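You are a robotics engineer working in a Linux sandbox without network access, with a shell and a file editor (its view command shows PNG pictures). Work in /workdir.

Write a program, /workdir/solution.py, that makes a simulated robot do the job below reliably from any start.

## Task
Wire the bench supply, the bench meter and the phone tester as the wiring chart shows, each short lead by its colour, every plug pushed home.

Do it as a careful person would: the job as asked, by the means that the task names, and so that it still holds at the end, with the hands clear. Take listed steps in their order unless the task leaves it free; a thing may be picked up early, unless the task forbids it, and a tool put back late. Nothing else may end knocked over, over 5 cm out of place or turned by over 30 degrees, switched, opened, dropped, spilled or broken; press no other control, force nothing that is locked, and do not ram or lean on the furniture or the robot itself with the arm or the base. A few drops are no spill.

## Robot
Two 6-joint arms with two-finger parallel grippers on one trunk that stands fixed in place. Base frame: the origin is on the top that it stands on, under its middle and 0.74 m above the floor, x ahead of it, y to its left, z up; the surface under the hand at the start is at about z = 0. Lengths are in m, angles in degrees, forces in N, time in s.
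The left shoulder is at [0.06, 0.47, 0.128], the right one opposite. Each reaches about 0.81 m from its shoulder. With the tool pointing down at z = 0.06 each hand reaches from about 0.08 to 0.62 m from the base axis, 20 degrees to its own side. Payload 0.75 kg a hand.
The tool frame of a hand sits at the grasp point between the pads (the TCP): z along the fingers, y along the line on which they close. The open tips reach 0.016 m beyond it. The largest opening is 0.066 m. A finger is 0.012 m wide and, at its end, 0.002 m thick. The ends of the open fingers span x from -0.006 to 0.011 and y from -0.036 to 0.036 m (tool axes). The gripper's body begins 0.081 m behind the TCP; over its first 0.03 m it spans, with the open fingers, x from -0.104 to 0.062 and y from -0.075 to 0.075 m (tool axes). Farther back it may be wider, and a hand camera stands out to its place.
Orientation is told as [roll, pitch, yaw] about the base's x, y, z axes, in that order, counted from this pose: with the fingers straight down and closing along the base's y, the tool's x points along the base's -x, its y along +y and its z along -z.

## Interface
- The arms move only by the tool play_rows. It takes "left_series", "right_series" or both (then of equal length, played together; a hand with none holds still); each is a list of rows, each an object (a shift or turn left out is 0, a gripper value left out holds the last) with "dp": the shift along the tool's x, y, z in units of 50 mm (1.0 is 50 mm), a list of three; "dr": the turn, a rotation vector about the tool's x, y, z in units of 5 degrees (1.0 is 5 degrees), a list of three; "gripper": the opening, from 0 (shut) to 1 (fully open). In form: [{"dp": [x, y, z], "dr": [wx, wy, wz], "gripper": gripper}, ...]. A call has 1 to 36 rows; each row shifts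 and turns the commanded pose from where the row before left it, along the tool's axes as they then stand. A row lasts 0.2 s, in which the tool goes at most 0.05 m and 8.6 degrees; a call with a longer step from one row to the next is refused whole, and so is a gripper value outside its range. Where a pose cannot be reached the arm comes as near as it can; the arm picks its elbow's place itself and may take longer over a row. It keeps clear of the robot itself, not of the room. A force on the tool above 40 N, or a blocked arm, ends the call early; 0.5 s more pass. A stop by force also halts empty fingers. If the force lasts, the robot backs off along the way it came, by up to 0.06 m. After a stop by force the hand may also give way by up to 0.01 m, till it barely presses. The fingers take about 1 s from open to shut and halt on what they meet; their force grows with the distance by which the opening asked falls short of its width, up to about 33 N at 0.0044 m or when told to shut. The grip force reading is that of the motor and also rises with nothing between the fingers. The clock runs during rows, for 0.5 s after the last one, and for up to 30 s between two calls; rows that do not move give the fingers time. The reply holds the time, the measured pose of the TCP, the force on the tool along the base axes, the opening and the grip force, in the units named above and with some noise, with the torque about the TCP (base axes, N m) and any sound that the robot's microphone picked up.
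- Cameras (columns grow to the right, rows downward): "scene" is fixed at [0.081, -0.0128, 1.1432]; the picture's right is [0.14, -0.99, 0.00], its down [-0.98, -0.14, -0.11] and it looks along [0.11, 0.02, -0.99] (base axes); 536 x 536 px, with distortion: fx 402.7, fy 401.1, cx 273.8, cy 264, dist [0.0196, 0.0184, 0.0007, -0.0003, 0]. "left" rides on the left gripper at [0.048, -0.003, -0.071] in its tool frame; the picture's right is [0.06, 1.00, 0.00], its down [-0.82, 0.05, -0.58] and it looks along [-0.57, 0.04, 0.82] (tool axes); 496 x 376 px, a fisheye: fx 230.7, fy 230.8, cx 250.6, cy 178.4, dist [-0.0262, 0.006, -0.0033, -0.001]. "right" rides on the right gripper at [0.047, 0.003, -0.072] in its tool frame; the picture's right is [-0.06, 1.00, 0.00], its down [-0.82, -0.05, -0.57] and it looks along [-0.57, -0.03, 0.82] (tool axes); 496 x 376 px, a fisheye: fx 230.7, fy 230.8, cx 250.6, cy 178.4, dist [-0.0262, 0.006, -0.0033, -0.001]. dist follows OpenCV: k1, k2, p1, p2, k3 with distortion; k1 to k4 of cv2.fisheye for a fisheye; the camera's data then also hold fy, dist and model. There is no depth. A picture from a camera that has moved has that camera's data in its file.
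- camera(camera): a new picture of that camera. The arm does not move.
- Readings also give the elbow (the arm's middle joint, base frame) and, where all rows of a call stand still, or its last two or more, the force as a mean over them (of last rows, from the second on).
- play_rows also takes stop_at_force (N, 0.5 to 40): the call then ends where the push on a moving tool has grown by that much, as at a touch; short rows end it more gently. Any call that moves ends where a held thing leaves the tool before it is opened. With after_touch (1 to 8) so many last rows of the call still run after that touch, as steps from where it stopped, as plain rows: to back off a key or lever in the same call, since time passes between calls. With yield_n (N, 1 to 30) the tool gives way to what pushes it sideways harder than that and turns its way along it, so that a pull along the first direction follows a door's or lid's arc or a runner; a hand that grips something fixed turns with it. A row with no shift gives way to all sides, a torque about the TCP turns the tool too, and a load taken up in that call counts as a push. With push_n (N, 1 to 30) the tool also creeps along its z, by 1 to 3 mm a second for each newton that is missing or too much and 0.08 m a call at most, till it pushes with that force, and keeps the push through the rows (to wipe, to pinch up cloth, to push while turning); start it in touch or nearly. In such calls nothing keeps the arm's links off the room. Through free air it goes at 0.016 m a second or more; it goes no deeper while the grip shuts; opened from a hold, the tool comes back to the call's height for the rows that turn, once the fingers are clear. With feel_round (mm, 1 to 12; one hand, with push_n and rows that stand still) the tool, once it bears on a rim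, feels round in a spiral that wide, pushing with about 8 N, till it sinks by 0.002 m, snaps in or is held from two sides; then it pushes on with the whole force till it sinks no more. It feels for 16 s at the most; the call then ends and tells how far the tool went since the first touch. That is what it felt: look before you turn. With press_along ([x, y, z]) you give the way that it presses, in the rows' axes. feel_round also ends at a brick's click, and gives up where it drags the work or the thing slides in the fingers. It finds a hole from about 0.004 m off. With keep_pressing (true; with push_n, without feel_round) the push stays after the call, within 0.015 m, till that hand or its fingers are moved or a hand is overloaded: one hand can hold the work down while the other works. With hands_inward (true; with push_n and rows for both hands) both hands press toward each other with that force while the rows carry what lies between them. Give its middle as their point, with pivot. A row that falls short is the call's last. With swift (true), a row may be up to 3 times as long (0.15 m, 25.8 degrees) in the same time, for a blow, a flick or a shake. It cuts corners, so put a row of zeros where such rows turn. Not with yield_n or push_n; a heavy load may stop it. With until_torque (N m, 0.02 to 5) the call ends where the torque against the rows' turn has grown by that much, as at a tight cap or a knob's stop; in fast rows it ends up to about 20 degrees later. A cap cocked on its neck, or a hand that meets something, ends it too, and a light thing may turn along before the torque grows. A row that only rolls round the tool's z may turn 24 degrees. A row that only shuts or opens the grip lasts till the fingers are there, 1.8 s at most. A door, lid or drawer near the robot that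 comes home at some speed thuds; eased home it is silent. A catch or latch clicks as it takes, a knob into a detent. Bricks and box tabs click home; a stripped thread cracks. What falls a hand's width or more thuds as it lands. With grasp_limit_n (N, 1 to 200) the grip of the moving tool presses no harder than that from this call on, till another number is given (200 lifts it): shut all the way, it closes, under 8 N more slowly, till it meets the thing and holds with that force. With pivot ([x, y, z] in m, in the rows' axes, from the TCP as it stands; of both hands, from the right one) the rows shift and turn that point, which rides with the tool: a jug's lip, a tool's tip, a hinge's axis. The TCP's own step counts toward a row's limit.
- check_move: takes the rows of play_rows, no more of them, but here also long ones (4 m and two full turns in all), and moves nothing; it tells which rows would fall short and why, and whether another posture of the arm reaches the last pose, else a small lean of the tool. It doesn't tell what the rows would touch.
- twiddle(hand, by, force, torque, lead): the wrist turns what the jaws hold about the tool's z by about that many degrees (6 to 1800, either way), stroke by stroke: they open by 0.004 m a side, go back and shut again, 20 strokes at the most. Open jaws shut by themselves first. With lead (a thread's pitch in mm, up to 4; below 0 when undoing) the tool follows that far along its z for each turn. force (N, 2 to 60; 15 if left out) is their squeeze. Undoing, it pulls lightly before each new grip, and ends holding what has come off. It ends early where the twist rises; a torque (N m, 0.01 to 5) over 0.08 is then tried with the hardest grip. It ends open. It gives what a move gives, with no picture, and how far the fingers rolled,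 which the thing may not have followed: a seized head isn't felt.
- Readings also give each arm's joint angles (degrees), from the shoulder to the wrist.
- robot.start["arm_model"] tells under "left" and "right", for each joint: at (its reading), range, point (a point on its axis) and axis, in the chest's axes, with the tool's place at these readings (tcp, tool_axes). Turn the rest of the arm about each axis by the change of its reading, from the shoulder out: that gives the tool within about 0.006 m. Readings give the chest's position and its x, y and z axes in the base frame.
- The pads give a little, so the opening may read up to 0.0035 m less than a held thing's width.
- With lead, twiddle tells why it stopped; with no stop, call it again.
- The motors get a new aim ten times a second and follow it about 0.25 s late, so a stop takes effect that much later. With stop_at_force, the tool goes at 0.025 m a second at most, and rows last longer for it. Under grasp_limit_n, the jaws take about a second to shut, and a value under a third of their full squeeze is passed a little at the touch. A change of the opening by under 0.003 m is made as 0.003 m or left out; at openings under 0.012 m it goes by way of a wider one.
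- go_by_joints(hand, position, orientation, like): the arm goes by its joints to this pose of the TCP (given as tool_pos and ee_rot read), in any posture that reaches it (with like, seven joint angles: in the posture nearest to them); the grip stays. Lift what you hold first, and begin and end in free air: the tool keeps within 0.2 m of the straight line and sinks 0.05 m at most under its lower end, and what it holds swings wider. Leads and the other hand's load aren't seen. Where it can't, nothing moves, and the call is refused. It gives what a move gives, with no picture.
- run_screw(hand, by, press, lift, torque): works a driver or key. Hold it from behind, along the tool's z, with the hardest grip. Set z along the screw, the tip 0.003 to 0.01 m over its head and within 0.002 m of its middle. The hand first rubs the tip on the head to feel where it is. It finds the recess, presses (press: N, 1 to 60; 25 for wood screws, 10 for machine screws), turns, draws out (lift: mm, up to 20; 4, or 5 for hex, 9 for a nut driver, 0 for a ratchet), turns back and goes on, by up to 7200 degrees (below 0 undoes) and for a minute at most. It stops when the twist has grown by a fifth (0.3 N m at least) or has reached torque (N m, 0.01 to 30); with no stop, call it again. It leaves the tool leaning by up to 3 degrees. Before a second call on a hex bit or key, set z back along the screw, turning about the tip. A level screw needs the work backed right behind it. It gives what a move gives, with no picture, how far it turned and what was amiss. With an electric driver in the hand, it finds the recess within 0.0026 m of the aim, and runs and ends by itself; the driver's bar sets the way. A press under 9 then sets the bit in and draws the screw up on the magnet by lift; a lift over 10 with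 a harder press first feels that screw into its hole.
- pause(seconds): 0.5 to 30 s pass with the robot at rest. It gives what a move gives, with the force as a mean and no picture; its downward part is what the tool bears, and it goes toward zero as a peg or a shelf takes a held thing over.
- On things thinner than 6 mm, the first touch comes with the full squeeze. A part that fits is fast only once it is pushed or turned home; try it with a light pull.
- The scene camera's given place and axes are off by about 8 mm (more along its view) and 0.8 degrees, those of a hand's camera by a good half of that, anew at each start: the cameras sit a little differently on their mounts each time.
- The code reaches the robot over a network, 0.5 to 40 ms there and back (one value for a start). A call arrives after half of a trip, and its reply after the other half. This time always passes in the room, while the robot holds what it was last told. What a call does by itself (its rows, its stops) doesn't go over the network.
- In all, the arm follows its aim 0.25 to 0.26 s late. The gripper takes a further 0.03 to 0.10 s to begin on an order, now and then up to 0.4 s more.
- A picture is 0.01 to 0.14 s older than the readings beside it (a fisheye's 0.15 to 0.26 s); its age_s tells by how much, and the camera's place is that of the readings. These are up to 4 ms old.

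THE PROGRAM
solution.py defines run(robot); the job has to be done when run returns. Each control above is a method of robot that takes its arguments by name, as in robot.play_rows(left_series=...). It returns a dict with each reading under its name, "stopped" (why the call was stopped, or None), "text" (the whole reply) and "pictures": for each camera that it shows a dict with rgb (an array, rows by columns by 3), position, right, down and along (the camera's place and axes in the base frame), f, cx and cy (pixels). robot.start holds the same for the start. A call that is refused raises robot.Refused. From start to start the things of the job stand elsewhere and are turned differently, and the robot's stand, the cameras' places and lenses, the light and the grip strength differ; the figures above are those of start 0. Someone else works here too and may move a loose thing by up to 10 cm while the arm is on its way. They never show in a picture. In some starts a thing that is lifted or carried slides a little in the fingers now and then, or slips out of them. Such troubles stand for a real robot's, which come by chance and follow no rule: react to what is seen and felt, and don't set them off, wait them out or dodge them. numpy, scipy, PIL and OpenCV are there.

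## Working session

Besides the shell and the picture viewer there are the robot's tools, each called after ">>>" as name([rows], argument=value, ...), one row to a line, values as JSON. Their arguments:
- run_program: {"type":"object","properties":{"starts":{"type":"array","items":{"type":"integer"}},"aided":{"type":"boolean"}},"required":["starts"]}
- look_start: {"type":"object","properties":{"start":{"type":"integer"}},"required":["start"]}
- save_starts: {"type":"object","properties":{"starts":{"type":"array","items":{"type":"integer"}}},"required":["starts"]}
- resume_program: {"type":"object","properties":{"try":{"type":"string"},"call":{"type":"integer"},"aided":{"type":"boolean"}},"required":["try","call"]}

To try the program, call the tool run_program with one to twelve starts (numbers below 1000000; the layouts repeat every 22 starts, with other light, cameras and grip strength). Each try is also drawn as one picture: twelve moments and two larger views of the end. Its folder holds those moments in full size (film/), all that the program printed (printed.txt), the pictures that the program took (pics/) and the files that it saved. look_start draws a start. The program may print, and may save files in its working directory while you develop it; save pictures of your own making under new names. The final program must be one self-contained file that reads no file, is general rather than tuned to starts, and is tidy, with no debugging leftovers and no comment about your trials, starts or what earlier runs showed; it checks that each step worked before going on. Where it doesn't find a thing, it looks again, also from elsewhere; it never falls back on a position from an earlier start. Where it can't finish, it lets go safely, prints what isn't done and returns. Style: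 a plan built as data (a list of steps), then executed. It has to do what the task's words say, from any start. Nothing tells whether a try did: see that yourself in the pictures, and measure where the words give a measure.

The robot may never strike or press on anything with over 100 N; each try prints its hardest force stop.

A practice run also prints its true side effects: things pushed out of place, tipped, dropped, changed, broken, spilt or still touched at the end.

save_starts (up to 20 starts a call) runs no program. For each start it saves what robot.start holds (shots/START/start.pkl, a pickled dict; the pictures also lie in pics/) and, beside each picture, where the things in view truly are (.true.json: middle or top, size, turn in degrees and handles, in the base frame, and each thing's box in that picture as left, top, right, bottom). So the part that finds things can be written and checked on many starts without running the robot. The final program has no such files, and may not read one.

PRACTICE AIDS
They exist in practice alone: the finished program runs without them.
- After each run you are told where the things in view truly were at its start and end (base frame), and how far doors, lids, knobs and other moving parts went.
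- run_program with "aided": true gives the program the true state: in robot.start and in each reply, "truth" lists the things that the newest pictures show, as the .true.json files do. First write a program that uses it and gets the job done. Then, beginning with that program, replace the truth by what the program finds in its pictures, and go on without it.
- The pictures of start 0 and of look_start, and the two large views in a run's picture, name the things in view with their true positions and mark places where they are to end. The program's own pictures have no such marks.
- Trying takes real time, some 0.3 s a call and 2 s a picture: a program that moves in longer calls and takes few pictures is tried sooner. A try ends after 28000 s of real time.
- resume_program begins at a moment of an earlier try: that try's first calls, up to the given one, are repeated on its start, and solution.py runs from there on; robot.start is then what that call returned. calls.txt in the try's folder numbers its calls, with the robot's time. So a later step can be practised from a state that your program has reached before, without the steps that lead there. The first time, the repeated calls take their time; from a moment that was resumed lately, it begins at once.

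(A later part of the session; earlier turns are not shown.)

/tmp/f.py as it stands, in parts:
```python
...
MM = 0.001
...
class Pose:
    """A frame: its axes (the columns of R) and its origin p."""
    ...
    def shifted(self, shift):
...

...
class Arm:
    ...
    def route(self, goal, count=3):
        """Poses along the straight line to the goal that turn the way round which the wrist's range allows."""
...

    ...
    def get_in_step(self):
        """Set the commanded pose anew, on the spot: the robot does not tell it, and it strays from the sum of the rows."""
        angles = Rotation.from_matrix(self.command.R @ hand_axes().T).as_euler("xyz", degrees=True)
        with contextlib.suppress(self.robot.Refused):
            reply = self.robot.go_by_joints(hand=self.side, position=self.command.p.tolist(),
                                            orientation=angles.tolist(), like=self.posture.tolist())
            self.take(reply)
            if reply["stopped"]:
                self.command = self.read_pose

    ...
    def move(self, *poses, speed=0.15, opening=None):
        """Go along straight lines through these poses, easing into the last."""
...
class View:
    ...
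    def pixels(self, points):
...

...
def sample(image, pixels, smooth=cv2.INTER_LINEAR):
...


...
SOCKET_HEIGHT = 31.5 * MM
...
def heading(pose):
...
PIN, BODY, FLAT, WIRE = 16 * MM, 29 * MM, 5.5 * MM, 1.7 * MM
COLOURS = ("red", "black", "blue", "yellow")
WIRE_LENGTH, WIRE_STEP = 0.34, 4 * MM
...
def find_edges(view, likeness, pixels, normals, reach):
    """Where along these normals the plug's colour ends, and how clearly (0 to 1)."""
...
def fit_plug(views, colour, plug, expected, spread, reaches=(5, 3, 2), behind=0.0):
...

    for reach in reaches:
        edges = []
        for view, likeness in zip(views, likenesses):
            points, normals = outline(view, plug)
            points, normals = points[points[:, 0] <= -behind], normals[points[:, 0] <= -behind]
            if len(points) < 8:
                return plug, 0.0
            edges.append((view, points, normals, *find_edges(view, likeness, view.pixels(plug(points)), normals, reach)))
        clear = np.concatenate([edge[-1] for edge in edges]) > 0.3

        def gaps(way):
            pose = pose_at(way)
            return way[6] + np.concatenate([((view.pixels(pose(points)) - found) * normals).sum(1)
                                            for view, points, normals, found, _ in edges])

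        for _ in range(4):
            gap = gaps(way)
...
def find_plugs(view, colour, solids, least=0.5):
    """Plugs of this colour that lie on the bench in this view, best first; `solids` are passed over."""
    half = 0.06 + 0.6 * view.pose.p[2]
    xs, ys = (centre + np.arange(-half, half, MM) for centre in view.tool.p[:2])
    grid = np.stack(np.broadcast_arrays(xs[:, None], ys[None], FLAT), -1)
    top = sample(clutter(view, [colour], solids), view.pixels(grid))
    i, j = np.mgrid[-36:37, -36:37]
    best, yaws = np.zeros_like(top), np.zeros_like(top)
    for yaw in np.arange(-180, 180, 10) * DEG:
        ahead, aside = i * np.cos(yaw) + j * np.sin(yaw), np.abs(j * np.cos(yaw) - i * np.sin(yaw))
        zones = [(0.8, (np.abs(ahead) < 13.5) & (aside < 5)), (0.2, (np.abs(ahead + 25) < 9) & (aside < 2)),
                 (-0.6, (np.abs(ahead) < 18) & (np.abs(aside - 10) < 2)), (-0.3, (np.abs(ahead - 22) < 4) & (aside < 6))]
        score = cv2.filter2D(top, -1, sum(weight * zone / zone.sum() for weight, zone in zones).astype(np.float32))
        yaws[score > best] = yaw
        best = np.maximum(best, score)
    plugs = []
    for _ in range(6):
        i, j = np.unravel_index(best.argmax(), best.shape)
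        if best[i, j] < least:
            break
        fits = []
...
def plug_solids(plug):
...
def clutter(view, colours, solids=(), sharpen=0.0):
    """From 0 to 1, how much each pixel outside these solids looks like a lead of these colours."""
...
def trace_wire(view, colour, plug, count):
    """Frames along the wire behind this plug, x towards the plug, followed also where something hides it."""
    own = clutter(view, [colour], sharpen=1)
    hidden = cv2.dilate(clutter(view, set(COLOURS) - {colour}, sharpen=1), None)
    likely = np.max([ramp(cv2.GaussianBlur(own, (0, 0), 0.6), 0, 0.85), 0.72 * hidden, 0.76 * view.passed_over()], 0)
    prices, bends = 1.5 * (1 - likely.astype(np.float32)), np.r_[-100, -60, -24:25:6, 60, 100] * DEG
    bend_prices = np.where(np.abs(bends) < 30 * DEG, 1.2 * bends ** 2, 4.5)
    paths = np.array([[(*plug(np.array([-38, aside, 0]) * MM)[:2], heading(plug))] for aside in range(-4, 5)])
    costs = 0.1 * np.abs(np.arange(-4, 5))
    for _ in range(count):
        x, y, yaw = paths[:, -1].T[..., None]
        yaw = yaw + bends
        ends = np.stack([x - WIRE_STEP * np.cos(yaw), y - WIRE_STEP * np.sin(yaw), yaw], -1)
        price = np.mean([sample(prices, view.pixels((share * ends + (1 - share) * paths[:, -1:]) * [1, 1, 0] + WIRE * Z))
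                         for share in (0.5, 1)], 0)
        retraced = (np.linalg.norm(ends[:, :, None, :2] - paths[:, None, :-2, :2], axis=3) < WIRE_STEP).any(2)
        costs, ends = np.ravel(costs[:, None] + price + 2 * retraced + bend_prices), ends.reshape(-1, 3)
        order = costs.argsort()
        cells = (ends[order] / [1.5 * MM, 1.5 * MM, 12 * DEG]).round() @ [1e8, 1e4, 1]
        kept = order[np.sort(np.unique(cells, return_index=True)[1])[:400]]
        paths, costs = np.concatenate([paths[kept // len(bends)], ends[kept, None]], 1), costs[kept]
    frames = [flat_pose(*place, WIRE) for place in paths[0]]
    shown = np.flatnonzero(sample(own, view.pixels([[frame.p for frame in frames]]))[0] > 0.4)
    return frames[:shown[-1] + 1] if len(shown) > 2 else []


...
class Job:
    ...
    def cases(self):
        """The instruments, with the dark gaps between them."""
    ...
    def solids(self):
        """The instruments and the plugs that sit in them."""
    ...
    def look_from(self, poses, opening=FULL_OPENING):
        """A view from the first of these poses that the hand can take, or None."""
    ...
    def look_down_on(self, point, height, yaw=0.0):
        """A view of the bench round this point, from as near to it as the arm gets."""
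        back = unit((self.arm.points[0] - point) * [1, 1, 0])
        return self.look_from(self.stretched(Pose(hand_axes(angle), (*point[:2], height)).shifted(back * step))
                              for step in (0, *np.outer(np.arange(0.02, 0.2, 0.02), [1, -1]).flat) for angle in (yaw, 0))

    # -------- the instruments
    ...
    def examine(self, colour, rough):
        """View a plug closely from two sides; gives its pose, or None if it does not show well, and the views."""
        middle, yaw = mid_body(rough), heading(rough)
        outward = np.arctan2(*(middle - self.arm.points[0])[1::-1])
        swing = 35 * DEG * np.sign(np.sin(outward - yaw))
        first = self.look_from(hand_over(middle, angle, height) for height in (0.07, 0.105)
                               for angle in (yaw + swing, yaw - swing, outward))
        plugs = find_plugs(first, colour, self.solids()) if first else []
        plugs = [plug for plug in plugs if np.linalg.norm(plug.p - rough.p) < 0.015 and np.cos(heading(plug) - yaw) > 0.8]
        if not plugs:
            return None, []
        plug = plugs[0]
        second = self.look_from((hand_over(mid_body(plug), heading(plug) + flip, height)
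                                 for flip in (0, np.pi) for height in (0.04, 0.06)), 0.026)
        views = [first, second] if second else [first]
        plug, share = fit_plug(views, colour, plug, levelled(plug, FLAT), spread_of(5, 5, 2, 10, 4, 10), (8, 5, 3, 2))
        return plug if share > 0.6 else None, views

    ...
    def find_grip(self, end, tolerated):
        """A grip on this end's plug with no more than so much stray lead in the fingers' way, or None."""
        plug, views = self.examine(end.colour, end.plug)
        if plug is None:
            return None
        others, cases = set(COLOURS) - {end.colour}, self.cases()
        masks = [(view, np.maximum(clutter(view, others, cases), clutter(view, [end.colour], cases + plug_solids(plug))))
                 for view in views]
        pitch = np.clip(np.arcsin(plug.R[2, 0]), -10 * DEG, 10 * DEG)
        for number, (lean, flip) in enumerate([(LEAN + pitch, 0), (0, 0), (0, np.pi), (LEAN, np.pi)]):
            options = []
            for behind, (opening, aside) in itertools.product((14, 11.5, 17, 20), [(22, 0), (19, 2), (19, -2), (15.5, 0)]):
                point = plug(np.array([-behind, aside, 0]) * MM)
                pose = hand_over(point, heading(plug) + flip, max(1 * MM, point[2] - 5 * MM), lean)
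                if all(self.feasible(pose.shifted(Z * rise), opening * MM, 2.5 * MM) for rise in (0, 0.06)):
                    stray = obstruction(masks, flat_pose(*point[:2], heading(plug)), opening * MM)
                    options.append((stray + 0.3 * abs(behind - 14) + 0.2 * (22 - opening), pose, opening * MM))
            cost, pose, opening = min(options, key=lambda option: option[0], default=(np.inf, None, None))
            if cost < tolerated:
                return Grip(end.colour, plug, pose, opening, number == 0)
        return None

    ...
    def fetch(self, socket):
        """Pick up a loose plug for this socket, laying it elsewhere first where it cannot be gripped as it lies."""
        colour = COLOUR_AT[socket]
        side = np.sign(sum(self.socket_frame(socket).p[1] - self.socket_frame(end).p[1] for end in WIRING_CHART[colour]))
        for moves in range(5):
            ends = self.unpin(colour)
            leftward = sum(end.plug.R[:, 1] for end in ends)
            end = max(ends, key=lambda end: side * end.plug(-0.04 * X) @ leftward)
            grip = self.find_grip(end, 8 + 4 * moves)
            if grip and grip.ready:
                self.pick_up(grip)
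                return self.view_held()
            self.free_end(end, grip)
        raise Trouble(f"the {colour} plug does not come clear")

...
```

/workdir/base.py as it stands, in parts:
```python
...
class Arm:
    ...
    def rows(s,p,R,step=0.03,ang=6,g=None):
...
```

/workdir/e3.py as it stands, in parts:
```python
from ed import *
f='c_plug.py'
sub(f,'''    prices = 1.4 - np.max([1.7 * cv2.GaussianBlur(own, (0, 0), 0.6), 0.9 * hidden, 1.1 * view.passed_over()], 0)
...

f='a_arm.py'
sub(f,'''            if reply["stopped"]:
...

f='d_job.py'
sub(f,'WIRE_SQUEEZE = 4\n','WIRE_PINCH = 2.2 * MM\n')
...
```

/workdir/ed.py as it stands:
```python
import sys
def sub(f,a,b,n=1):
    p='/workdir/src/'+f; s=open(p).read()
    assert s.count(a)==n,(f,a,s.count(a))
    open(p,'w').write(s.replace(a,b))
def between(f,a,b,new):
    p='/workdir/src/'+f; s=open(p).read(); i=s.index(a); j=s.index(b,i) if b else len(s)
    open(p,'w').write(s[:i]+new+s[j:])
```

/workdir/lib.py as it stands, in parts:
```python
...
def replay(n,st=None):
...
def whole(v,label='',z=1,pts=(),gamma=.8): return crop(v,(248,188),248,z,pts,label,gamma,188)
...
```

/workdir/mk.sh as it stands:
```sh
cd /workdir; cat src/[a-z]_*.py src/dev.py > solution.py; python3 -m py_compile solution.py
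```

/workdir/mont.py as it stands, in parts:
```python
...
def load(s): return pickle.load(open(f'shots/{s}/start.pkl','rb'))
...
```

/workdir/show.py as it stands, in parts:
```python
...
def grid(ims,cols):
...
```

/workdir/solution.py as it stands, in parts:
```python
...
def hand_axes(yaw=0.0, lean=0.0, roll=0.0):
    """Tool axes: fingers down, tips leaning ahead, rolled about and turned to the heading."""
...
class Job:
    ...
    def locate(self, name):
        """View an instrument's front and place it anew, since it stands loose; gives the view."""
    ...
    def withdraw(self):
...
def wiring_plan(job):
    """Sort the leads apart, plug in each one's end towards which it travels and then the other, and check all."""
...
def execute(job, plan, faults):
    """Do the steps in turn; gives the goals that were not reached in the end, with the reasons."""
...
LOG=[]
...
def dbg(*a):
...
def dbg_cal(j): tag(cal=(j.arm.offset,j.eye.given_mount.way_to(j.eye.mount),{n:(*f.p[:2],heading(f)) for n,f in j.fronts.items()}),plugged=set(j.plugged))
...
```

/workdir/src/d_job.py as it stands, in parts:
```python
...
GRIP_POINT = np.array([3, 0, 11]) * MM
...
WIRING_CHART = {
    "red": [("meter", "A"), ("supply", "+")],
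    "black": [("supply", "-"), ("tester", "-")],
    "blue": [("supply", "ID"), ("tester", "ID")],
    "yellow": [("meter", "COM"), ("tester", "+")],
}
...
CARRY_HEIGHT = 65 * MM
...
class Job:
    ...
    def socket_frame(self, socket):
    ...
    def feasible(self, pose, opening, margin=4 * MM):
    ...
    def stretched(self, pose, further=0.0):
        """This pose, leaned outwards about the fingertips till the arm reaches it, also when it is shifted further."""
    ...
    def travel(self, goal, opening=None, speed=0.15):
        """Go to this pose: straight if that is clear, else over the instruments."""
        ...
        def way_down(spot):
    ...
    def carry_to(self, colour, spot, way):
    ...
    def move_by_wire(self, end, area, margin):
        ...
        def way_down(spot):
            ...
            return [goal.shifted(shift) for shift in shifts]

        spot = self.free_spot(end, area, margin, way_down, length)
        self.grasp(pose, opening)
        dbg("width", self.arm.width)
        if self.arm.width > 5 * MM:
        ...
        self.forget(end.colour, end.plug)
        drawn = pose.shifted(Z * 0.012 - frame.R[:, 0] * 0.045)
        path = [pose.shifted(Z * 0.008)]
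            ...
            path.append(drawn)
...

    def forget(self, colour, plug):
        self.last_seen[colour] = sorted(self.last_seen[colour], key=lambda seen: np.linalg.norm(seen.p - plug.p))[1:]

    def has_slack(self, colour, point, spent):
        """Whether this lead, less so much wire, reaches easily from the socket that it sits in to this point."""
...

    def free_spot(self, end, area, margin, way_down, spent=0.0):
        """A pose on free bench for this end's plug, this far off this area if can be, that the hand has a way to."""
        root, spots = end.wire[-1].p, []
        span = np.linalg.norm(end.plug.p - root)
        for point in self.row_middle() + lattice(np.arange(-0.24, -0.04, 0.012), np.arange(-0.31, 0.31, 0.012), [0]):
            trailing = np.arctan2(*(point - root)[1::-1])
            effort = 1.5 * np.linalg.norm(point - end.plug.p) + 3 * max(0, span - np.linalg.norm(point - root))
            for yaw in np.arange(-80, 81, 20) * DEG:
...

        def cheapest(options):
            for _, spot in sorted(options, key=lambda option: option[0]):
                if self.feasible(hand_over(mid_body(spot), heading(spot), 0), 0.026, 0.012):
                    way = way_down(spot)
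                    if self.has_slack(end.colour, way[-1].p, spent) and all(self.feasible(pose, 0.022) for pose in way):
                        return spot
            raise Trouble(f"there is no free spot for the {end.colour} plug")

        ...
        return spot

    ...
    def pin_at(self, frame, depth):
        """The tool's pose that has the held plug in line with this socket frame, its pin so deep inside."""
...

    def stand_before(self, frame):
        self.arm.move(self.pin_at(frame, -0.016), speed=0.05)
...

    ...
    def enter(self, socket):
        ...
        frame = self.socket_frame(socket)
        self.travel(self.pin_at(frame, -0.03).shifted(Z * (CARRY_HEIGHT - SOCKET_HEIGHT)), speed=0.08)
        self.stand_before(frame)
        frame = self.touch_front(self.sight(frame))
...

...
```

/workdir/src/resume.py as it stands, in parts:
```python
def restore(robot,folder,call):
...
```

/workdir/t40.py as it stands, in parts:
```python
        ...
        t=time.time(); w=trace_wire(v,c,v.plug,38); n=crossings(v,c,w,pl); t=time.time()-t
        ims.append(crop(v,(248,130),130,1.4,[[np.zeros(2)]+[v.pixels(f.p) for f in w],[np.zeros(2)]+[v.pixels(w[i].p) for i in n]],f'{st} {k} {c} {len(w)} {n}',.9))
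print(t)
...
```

```bash
cd /workdir && python3 - <<'E'
from lib import *
ims=[]
for st,a,b in ((90,698,783),(107,685,779),(105,730,793)):
    L,V,T=replay(21,st); ks=[k for k in V if a<=k<=b]; print(ks)
    ks=[ks[i] for i in ((0,1,2,3,-4,-1) if st!=105 else (0,1,3,-4,-2,-1))]
    ims+=[whole(V[k],f'{st} {k}',.62) for k in ks]
cv2.imwrite('v/o.png',grid(ims,6))
E
```

```text
[698, 702, 719, 723, 727, 731, 739, 744, 751, 777, 782]
[685, 689, 708, 712, 716, 720, 730, 736, 743, 773, 778]
[730, 734, 738, 746, 752, 759, 787, 792]
```

View /workdir/v/o.png

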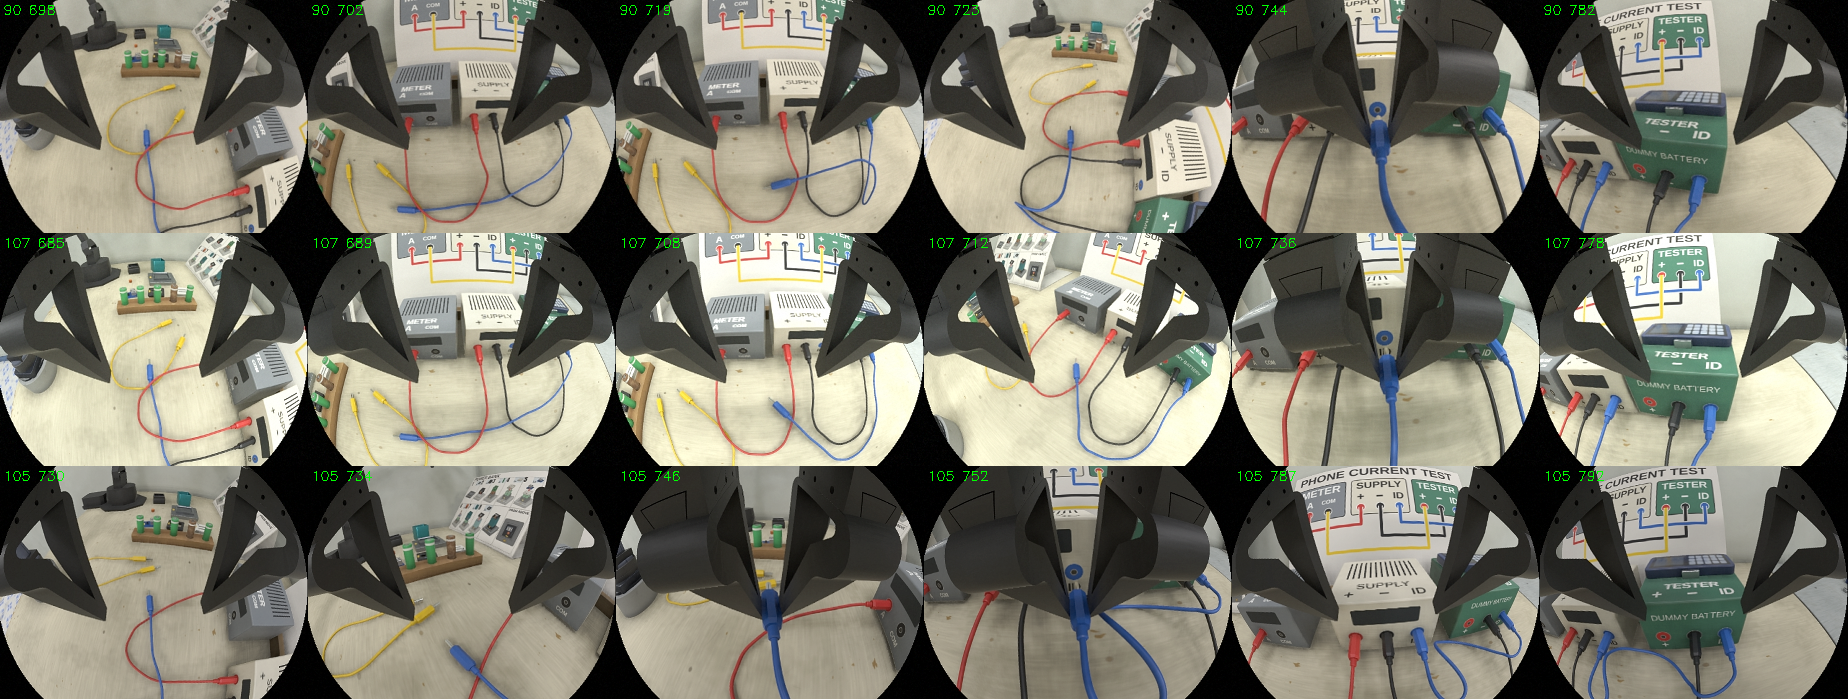

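```bash
cd /workdir && cat src/resume.py src/exp1.py && python3 - <<'E'
from ed import *
f='d_job.py'
between(f,'''    def has_slack''','''    def free_spot''','''    def anchors(self, colour):
        """Where this lead's wire hangs from the sockets that it sits in."""
        return [self.socket_frame(socket)(-0.06 * X) for socket in self.plugged.intersection(WIRING_CHART[colour])]

    def tethered(self, colour, pose, spent):
        """This pose of the hand, brought so near that this lead, less so much wire, does not tug at its socket."""
        for anchor in self.anchors(colour):
            reach, way = WIRE_LENGTH - spent - 0.04, pose(GRIP_POINT) - anchor
            rise = min(way[2], 0.75 * reach)
            share = min(1.0, np.sqrt(reach ** 2 - rise ** 2) / np.linalg.norm(way[:2]))
            pose = pose.shifted(np.r_[share * way[:2], rise] - way)
        return pose

''')
sub(f,'''        span = np.linalg.norm(end.plug.p - root)
''','''        span = np.linalg.norm(end.plug.p - root)
        for anchor in self.anchors(end.colour):
            root = anchor * [1, 1, 0] - 0.18 * X
''')
sub(f,'''        def cheapest(options):
''','''        def allowed(pose):
            tug = pose.p - self.tethered(end.colour, pose, spent).p
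            return np.linalg.norm(tug[:2]) < 1 * MM and self.feasible(pose, 0.022)

        def cheapest(options):
''')
sub(f,'''                    way = way_down(spot)
                    if self.has_slack(end.colour, way[-1].p, spent) and all(self.feasible(pose, 0.022) for pose in way):
''','''                    if all(map(allowed, way_down(spot))):
''')
between(f,'''        drawn = pose.shifted(Z * 0.012 - frame.R[:, 0] * 0.045)''','''
    def forget''','''        raised, drawn = pose.shifted(Z * 0.008), pose.shifted(Z * 0.012 - frame.R[:, 0] * 0.045)
        way = [raised, drawn] if self.feasible(drawn, opening) else [raised]
        self.arm.move(*way, self.tethered(end.colour, way[-1].shifted(Z * (0.04 + length)), length), speed=0.05)
        self.carry_to(end.colour, spot, [self.tethered(end.colour, pose, length) for pose in way_down(spot)])
''')
sub(f,'''        self.travel(self.pin_at(frame, -0.03).shifted(Z * (CARRY_HEIGHT - SOCKET_HEIGHT)), speed=0.08)
''','''        self.carry_across(self.pin_at(frame, -0.03).shifted(Z * (CARRY_HEIGHT - SOCKET_HEIGHT)))
''')
sub(f,'''    def stand_before(self, frame):''','''    def carry_across(self, goal):
        """Carry the held plug to this pose; a lead's first end goes high over plugged leads, to lay its wire on top."""
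        start = self.arm.pose
        left, right = max(start.p[1], goal.p[1]), min(start.p[1], goal.p[1])
        passed = sum(right < self.socket_frame(socket).p[1] < left for socket in self.plugged)
        if passed > 1 and not self.anchors(self.held_colour):
            for height in (0.21, 0.18, 0.15):
                way = [self.stretched(Pose(pose.R, (*pose.p[:2], height))) for pose in (start, self.arm.route(goal, 2)[0])]
                if all(self.feasible(pose, self.arm.width) for pose in way):
                    self.arm.move(*way, speed=0.08)
                    break
        self.travel(goal, speed=0.08)

    def stand_before(self, frame):''')
E
sh mk.sh
```

```text
def restore(robot,folder,call):
    L=pickle.load(open(f'/workdir/runs/{folder}/log.pkl','rb'))[:call+1]
    r=Rec(robot); REC.append(r); r.start=L[0]['r']; j=Job(r)
    c=[l for l in L if 'cal' in l][-1]
    j.arm.offset=c['cal'][0]; j.eye.mount=j.eye.given_mount.moved(c['cal'][1]); j.fronts={n:flat_pose(*v) for n,v in c['cal'][2].items()}; j.plugged=set(c['plugged'])
    j.arm.take(r.pause(seconds=0.5)); j.arm.command=j.arm.read_pose
    p=[l for l in L if 'plug' in l]
    if 9*MM<j.arm.width<11.5*MM:
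        col,R,q=p[-1]['plug']; j.held_colour=col; j.held=j.gripped=j.arm.pose.inverse()@Pose(R,q); j.gripped=between_pads(j.gripped)
    return j

def _run(r):
    j=restore(r._r,'015_start85',682); REC.pop(0); a=j.arm
    socket=('tester','ID'); frame=j.socket_frame(socket)
    def shot(name):
        try: v=j.view_held()
        except Trouble as t: dbg('T',t); v=j.eye.look()
        px=ring_pixel(v,frame,0.3,plug_solids(v.tool@j.held))
        tip=v.pixels((v.tool@j.held)(PIN*X))
        tag(marks=(px,tip))
        dbg(name,(j.pin_tip(frame)/MM).round(1),'ring px',px,'tip px',tip,[(u['centre'],u.get('tilt')) for u in a.robot.truth if u['name'] in('blue test plug','phone tester')])
    j.travel(j.pin_at(frame,-0.03).shifted(Z*0.03),speed=0.08)
    a.move(j.pin_at(frame,-0.018),speed=0.05)
    frame=j.sight(frame); shot('far')
    a.robot.pause(seconds=20); shot('waited')
    for aside,up in [(0,0),(0,-1.5),(0,1.5)]:
        aim,tip=frame@Pose(p=(0,aside*MM,(up+0.2)*MM)),j.held(PIN*X)
        a.move(j.pin_at(aim,-2.5*MM),speed=0.025)
        a.settle(j.pin_at(aim,-1.5*MM),tip,(0.9,0.35,0.35),8); shot('settled')
        a.settle(j.pin_at(aim,2*MM),tip,(1.2,0.4,0.4),5); shot('touch')
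        ok=j.feel_in(frame); shot('felt %s'%ok)
        a.move(j.pin_at(frame,-0.014),speed=0.04); shot('back')
```

```bash
cd /workdir && cat > src/exp3.py <<'E'

def _run(r):
    folder,call=next((f,c) for f,c,t in CASES if abs(t-r.start['clock'])<3)
    j=restore(r._r,folder,call); REC.pop(0); j.snapped=set(j.plugged); LOG[:]=[dict(name='start',r=j.arm.robot.start)]; dbg_cal(j)
    j.rest=Pose(hand_axes(),(.3,-.39,.32))
    for l in pickle.load(open(f'/workdir/runs/{folder}/log.pkl','rb'))[call:][::-1]:
        if 'plug' in l and l['plug'][2][2]<.02: j.last_seen[l['plug'][0]]=[Pose(*l['plug'][1:])]
    plan=[s for s in wiring_plan(j)[:11] if s.goal and s.arguments[0] not in j.plugged]
    print(execute(j,plan,(Trouble,r.Refused)))
    for n in j.fronts: j.locate(n)
    j.withdraw(); dbg('==','end')
E
cat > rs.py <<'E'
import sys,pickle,os
C=[]
for a in sys.argv[1:]:
    f,c=a.split('@'); L=pickle.load(open(f'/workdir/runs/{f}/log.pkl','rb')); c=int(c)
    while 'clock' not in L[c]['r']: c-=1
    C.append((f,c,L[c]['r']['clock']))
print(C); os.system('sh mk.sh; cat src/resume.py src/exp3.py >> solution.py'); open('solution.py','a').write(f'CASES={C}\n')
E
python3 rs.py 021_start90@686 021_start107@673 021_start88@795
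```

```text
[('021_start90', 684, 949.8), ('021_start107', 671, 975.4), ('021_start88', 793, 1117.3)]
```

>>> resume_program(try="021_start90", call=684)

```text
start 90: the program ran to its end; ended at 1462 s after 327 calls; force stops 0; side effects: none; picture: runs/022_start90/film.png
truly, at the start (base frame, m): short yellow lead middle [0.221, 0.036, 0.003]; yellow test plug middle [0.309, 0.118, 0.006], turned -75.0 degrees; yellow test plug middle [0.338, 0.009, 0.006], turned -75.0 degrees; short blue lead middle [0.214, -0.1, 0.003]; blue test plug middle [0.32, -0.042, 0.006], turned -89.0 degrees; blue test plug middle [0.322, -0.154, 0.006], turned -89.0 degrees; short red lead middle [0.197, -0.246, 0.003]; red test plug middle [0.307, -0.197, 0.006], turned -94.0 degrees; red test plug middle [0.299, -0.309, 0.006], turned -94.0 degrees; short black lead middle [0.226, -0.33, 0.003]; black test plug middle [0.334, -0.276, 0.006], turned -91.0 degrees; black test plug middle [0.332, -0.388, 0.006], turned -91.0 degrees; teal sleeve middle [0.326, 0.485, 0.027], turned -78.0 degrees; black cell shell middle [0.221, 0.48, 0.018], turned -82.0 degrees; phone tester middle [0.44, -0.307, 0.047], turned -92.0 degrees; steel cradle middle [0.326, 0.37, 0.012], turned -90.0 degrees
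truly, at the end (base frame, m): short yellow lead middle [0.302, -0.16, 0.024]; yellow test plug middle [0.395, -0.059, 0.032], turned -90.0 degrees; yellow test plug middle [0.395, -0.275, 0.032], turned 90.0 degrees; short blue lead middle [0.292, -0.272, 0.016]; blue test plug middle [0.395, -0.205, 0.032], turned -90.0 degrees; blue test plug middle [0.395, -0.345, 0.032], turned -90.0 degrees; short red lead middle [0.291, -0.084, 0.018]; red test plug middle [0.395, -0.019, 0.032], turned -90.0 degrees; red test plug middle [0.395, -0.135, 0.032], turned -90.0 degrees; short black lead middle [0.292, -0.24, 0.015]; black test plug middle [0.395, -0.17, 0.032], turned -90.0 degrees; black test plug middle [0.395, -0.31, 0.032], turned -90.0 degrees; teal sleeve middle [0.326, 0.485, 0.027], turned -78.0 degrees; black cell shell middle [0.221, 0.48, 0.018], turned -82.0 degrees; phone tester middle [0.462, -0.31, 0.047], turned -90.0 degrees; steel cradle middle [0.326, 0.37, 0.012], turned -90.0 degrees
{}
```

>>> resume_program(try="021_start88", call=793)

```text
start 88: the program ran to its end; ended at 1441 s after 193 calls; force stops 0; side effects: none; picture: runs/023_start88/film.png
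truly, at the start (base frame, m): short yellow lead middle [0.249, -0.005, 0.003]; yellow test plug middle [0.36, 0.031, 0.006], turned -99.0 degrees; yellow test plug middle [0.348, -0.081, 0.006], turned -101.0 degrees; short blue lead middle [0.225, -0.106, 0.003]; blue test plug middle [0.322, -0.034, 0.006], turned -80.0 degrees; blue test plug middle [0.339, -0.145, 0.006], turned -82.0 degrees; short red lead middle [0.189, -0.166, 0.004]; red test plug middle [0.297, -0.112, 0.006], turned -91.0 degrees; red test plug middle [0.295, -0.224, 0.006], turned -91.0 degrees; short black lead middle [0.229, -0.289, 0.003]; black test plug middle [0.349, -0.289, 0.006], turned -118.0 degrees; black test plug middle [0.297, -0.389, 0.006], turned -118.0 degrees; teal sleeve middle [0.326, 0.485, 0.027], turned -78.0 degrees; black cell shell middle [0.221, 0.48, 0.018], turned -82.0 degrees; steel cradle middle [0.326, 0.37, 0.012], turned -90.0 degrees; phone tester middle [0.455, -0.312, 0.047], turned -89.0 degrees
truly, at the end (base frame, m): short yellow lead middle [0.305, -0.156, 0.021]; yellow test plug middle [0.395, -0.055, 0.032], turned -90.0 degrees; yellow test plug middle [0.395, -0.276, 0.032], turned -90.0 degrees; short blue lead middle [0.292, -0.268, 0.017]; blue test plug middle [0.395, -0.205, 0.032], turned -90.0 degrees; blue test plug middle [0.395, -0.346, 0.032], turned -90.0 degrees; short red lead middle [0.29, -0.079, 0.018]; red test plug middle [0.395, -0.015, 0.032], turned -90.0 degrees; red test plug middle [0.395, -0.135, 0.032], turned -90.0 degrees; short black lead middle [0.292, -0.24, 0.015]; black test plug middle [0.395, -0.17, 0.032], turned -90.0 degrees; black test plug middle [0.395, -0.311, 0.032], turned -90.0 degrees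; teal sleeve middle [0.326, 0.485, 0.027], turned -78.0 degrees; black cell shell middle [0.221, 0.48, 0.018], turned -82.0 degrees; phone tester middle [0.462, -0.311, 0.047], turned -90.0 degrees; steel cradle middle [0.326, 0.37, 0.012], turned -90.0 degrees
{}
```

```bash
cd /workdir && for r in 022_start90 023_start88; do echo "--- $r"; grep -E '==|search|wire|pull|spot|TROUBLE|front tester' runs/$r/out.txt | cut -c1-100; done; python3 - <<'E'
from lib import *
ims=[]
for n,st in ((22,90),(23,88)):
    L,V,T=replay(n,st); ks=[k for k,l in T if ' search ' in l or ' spot ' in l]; print(ks)
    ims+=[whole(V[k],f'{st} {k}',.62) for k in ks]
cv2.imwrite('v/o.png',grid(ims,6))
E
```

```text
--- 022_start90
1 == blue plug home in tester ID
5 front tester [459. -307.1] 0.3
38 front tester [459.4 -306.8] 0.6
39 == blue plug home in supply ID
47 search blue [([0.246, -0.001], 91)]
51 wire blue 35 [0, 1, 22, 23]
51 pull blue 28 108 False
55 spot blue [0.246 -0.001] 91 to [0.319 -0.204] 40
74 search blue [([0.324, -0.212], 38)]
78 wire blue 39 []
134 == yellow plug home in tester +
138 front tester [459.4 -306.8] 0.6
142 search yellow [([0.312, 0.127], 30), ([0.325, 0.034], 54)]
146 wire yellow 33 []
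150 wire yellow 39 [6, 7, 23, 24]
150 pull yellow 32 112 False
154 spot yellow [0.325 0.034] 54 to [0.355 0.036] 20
175 search yellow [([0.342, 0.016], 5), ([0.239, 0.076], 91)]
179 wire yellow 39 []
183 wire yellow 39 []
242 front tester [459.3 -307.1] 0.3
243 == yellow plug home in meter COM
251 search yellow [([0.27, 0.04], 71)]
255 wire yellow 38 []
315 front tester [459.3 -306.9] 0.5
326 == end
--- 023_start88
1 == yellow plug home in tester +
5 front tester [463.2 -307.5] 1.0
38 front tester [463.3 -307.4] 0.7
39 == yellow plug home in meter COM
47 search yellow [([0.301, 0.019], 71)]
51 wire yellow 37 [28, 29]
51 pull yellow 34 132 False
55 spot yellow [0.301 0.019] 71 to [0.359 -0.239] 0
74 search yellow [([0.32, -0.169], 45)]
78 wire yellow 37 []
86 pull yellow 25 88 False
90 spot yellow [0.32 -0.169] 45 to [0.347 -0.239] 0
115 search yellow [([0.336, -0.22], 11)]
119 wire yellow 39 []
181 front tester [463.4 -307.7] 0.5
192 == end
[47, 55, 74, 142, 154, 175, 251]
[47, 55, 74, 90, 115]
```

View /workdir/v/o.png

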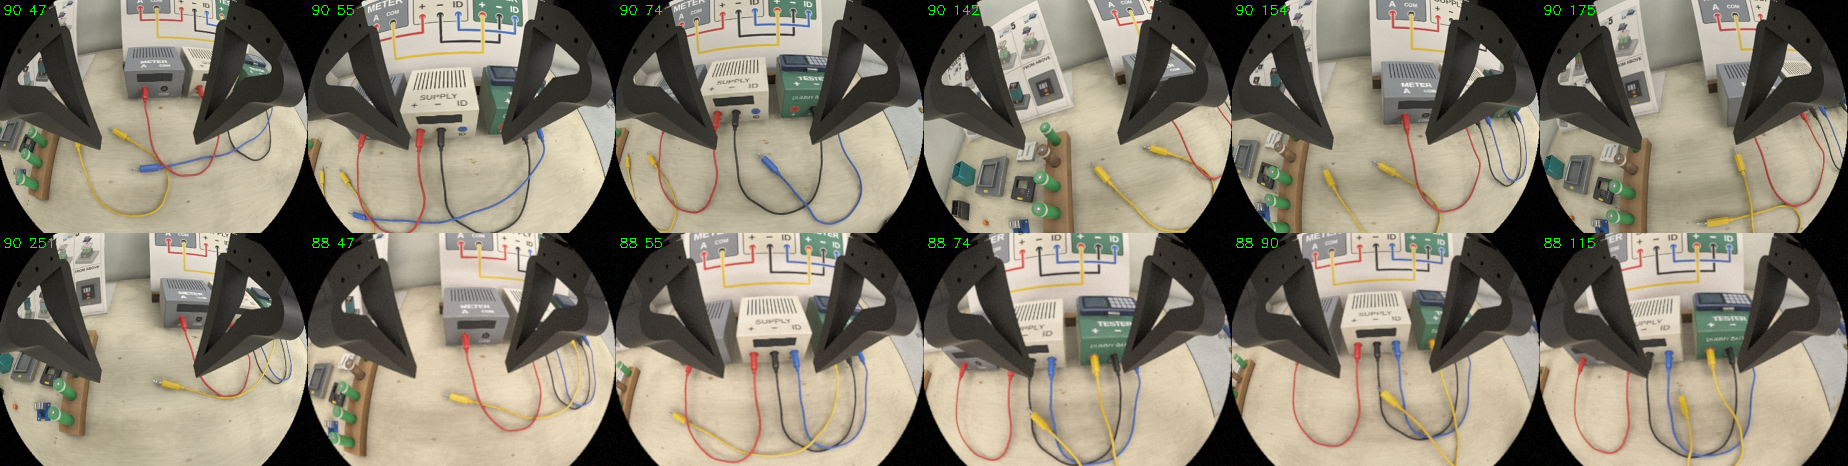

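```bash
cd /workdir && python3 - <<'E'
from ed import *
sub('a_arm.py','"""Set the commanded pose anew, on the spot: the robot does not tell it, and it strays from the sum of the rows."""','"""Set the commanded pose anew, on the spot: no reading tells it, and it strays from the sum of the rows."""')
f='c_plug.py'
sub(f,'''            edges.append((view, points, normals, *find_edges(view, likeness, view.pixels(plug(points)), normals, reach)))
''','''            found, clarity = find_edges(view, likeness, view.pixels(plug(points)), normals, reach)
            edges.append((view, points, normals, found, clarity))
''')
sub(f,'''        zones = [(0.8, (np.abs(ahead) < 13.5) & (aside < 5)), (0.2, (np.abs(ahead + 25) < 9) & (aside < 2)),
                 (-0.6, (np.abs(ahead) < 18) & (np.abs(aside - 10) < 2)), (-0.3, (np.abs(ahead - 22) < 4) & (aside < 6))]
''','''        body, sleeve = (np.abs(ahead) < 13.5) & (aside < 5), (np.abs(ahead + 25) < 9) & (aside < 2)
        beside, before = (np.abs(ahead) < 18) & (np.abs(aside - 10) < 2), (np.abs(ahead - 22) < 4) & (aside < 6)
        zones = [(0.8, body), (0.2, sleeve), (-0.6, beside), (-0.3, before)]
''')
sub(f,'''        price = np.mean([sample(prices, view.pixels((share * ends + (1 - share) * paths[:, -1:]) * [1, 1, 0] + WIRE * Z))
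                         for share in (0.5, 1)], 0)
''','''        price = np.mean([sample(prices, view.pixels(places * [1, 1, 0] + WIRE * Z))
                         for places in ((paths[:, -1:] + ends) / 2, ends)], 0)
''')
f='d_job.py'
sub(f,'''        return self.look_from(self.stretched(Pose(hand_axes(angle), (*point[:2], height)).shifted(back * step))
                              for step in (0, *np.outer(np.arange(0.02, 0.2, 0.02), [1, -1]).flat) for angle in (yaw, 0))
''','''        steps = (0, *np.outer(np.arange(0.02, 0.2, 0.02), [1, -1]).flat)
        return self.look_from(self.stretched(Pose(hand_axes(angle), (*point[:2], height)).shifted(back * step))
                              for step in steps for angle in (yaw, 0))
''')
sub(f,'''        plugs = find_plugs(first, colour, self.solids()) if first else []
        plugs = [plug for plug in plugs if np.linalg.norm(plug.p - rough.p) < 0.015 and np.cos(heading(plug) - yaw) > 0.8]
''','''        plugs = [plug for plug in (find_plugs(first, colour, self.solids()) if first else [])
                 if np.linalg.norm(plug.p - rough.p) < 0.015 and np.cos(heading(plug) - yaw) > 0.8]
''')
sub(f,'''        others, cases = set(COLOURS) - {end.colour}, self.cases()
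        masks = [(view, np.maximum(clutter(view, others, cases), clutter(view, [end.colour], cases + plug_solids(plug))))
                 for view in views]
''','''        masks = [(view, np.maximum(clutter(view, set(COLOURS) - {end.colour}, self.cases()),
                                   clutter(view, [end.colour], self.cases() + plug_solids(plug)))) for view in views]
        spans = [(22, 0), (19, 2), (19, -2), (15.5, 0)]
''')
sub(f,'itertools.product((14, 11.5, 17, 20), [(22, 0), (19, 2), (19, -2), (15.5, 0)])','itertools.product((14, 11.5, 17, 20), spans)')
sub(f,'''        side = np.sign(sum(self.socket_frame(socket).p[1] - self.socket_frame(end).p[1] for end in WIRING_CHART[colour]))
''','''        partner, = set(WIRING_CHART[colour]) - {socket}
        side = np.sign(self.socket_frame(socket).p[1] - self.socket_frame(partner).p[1])
''')
sub(f,'''            for height in (0.21, 0.18, 0.15):
                way = [self.stretched(Pose(pose.R, (*pose.p[:2], height))) for pose in (start, self.arm.route(goal, 2)[0])]
''','''            midway = self.arm.route(goal, 2)[0]
            for height in (0.21, 0.18, 0.15):
                way = [self.stretched(Pose(pose.R, (*pose.p[:2], height))) for pose in (start, midway)]
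''')
sub(f,'''                    self.arm.move(*way, speed=0.08)
''','''                    dbg("high", height)
                    self.arm.move(*way, speed=0.08)
''')
E
python3 final.py /tmp/f.py; sh mk.sh
```

```text
uncalled run
const MORPH_CLOSE
const INTER_LINEAR
1471 lines
```

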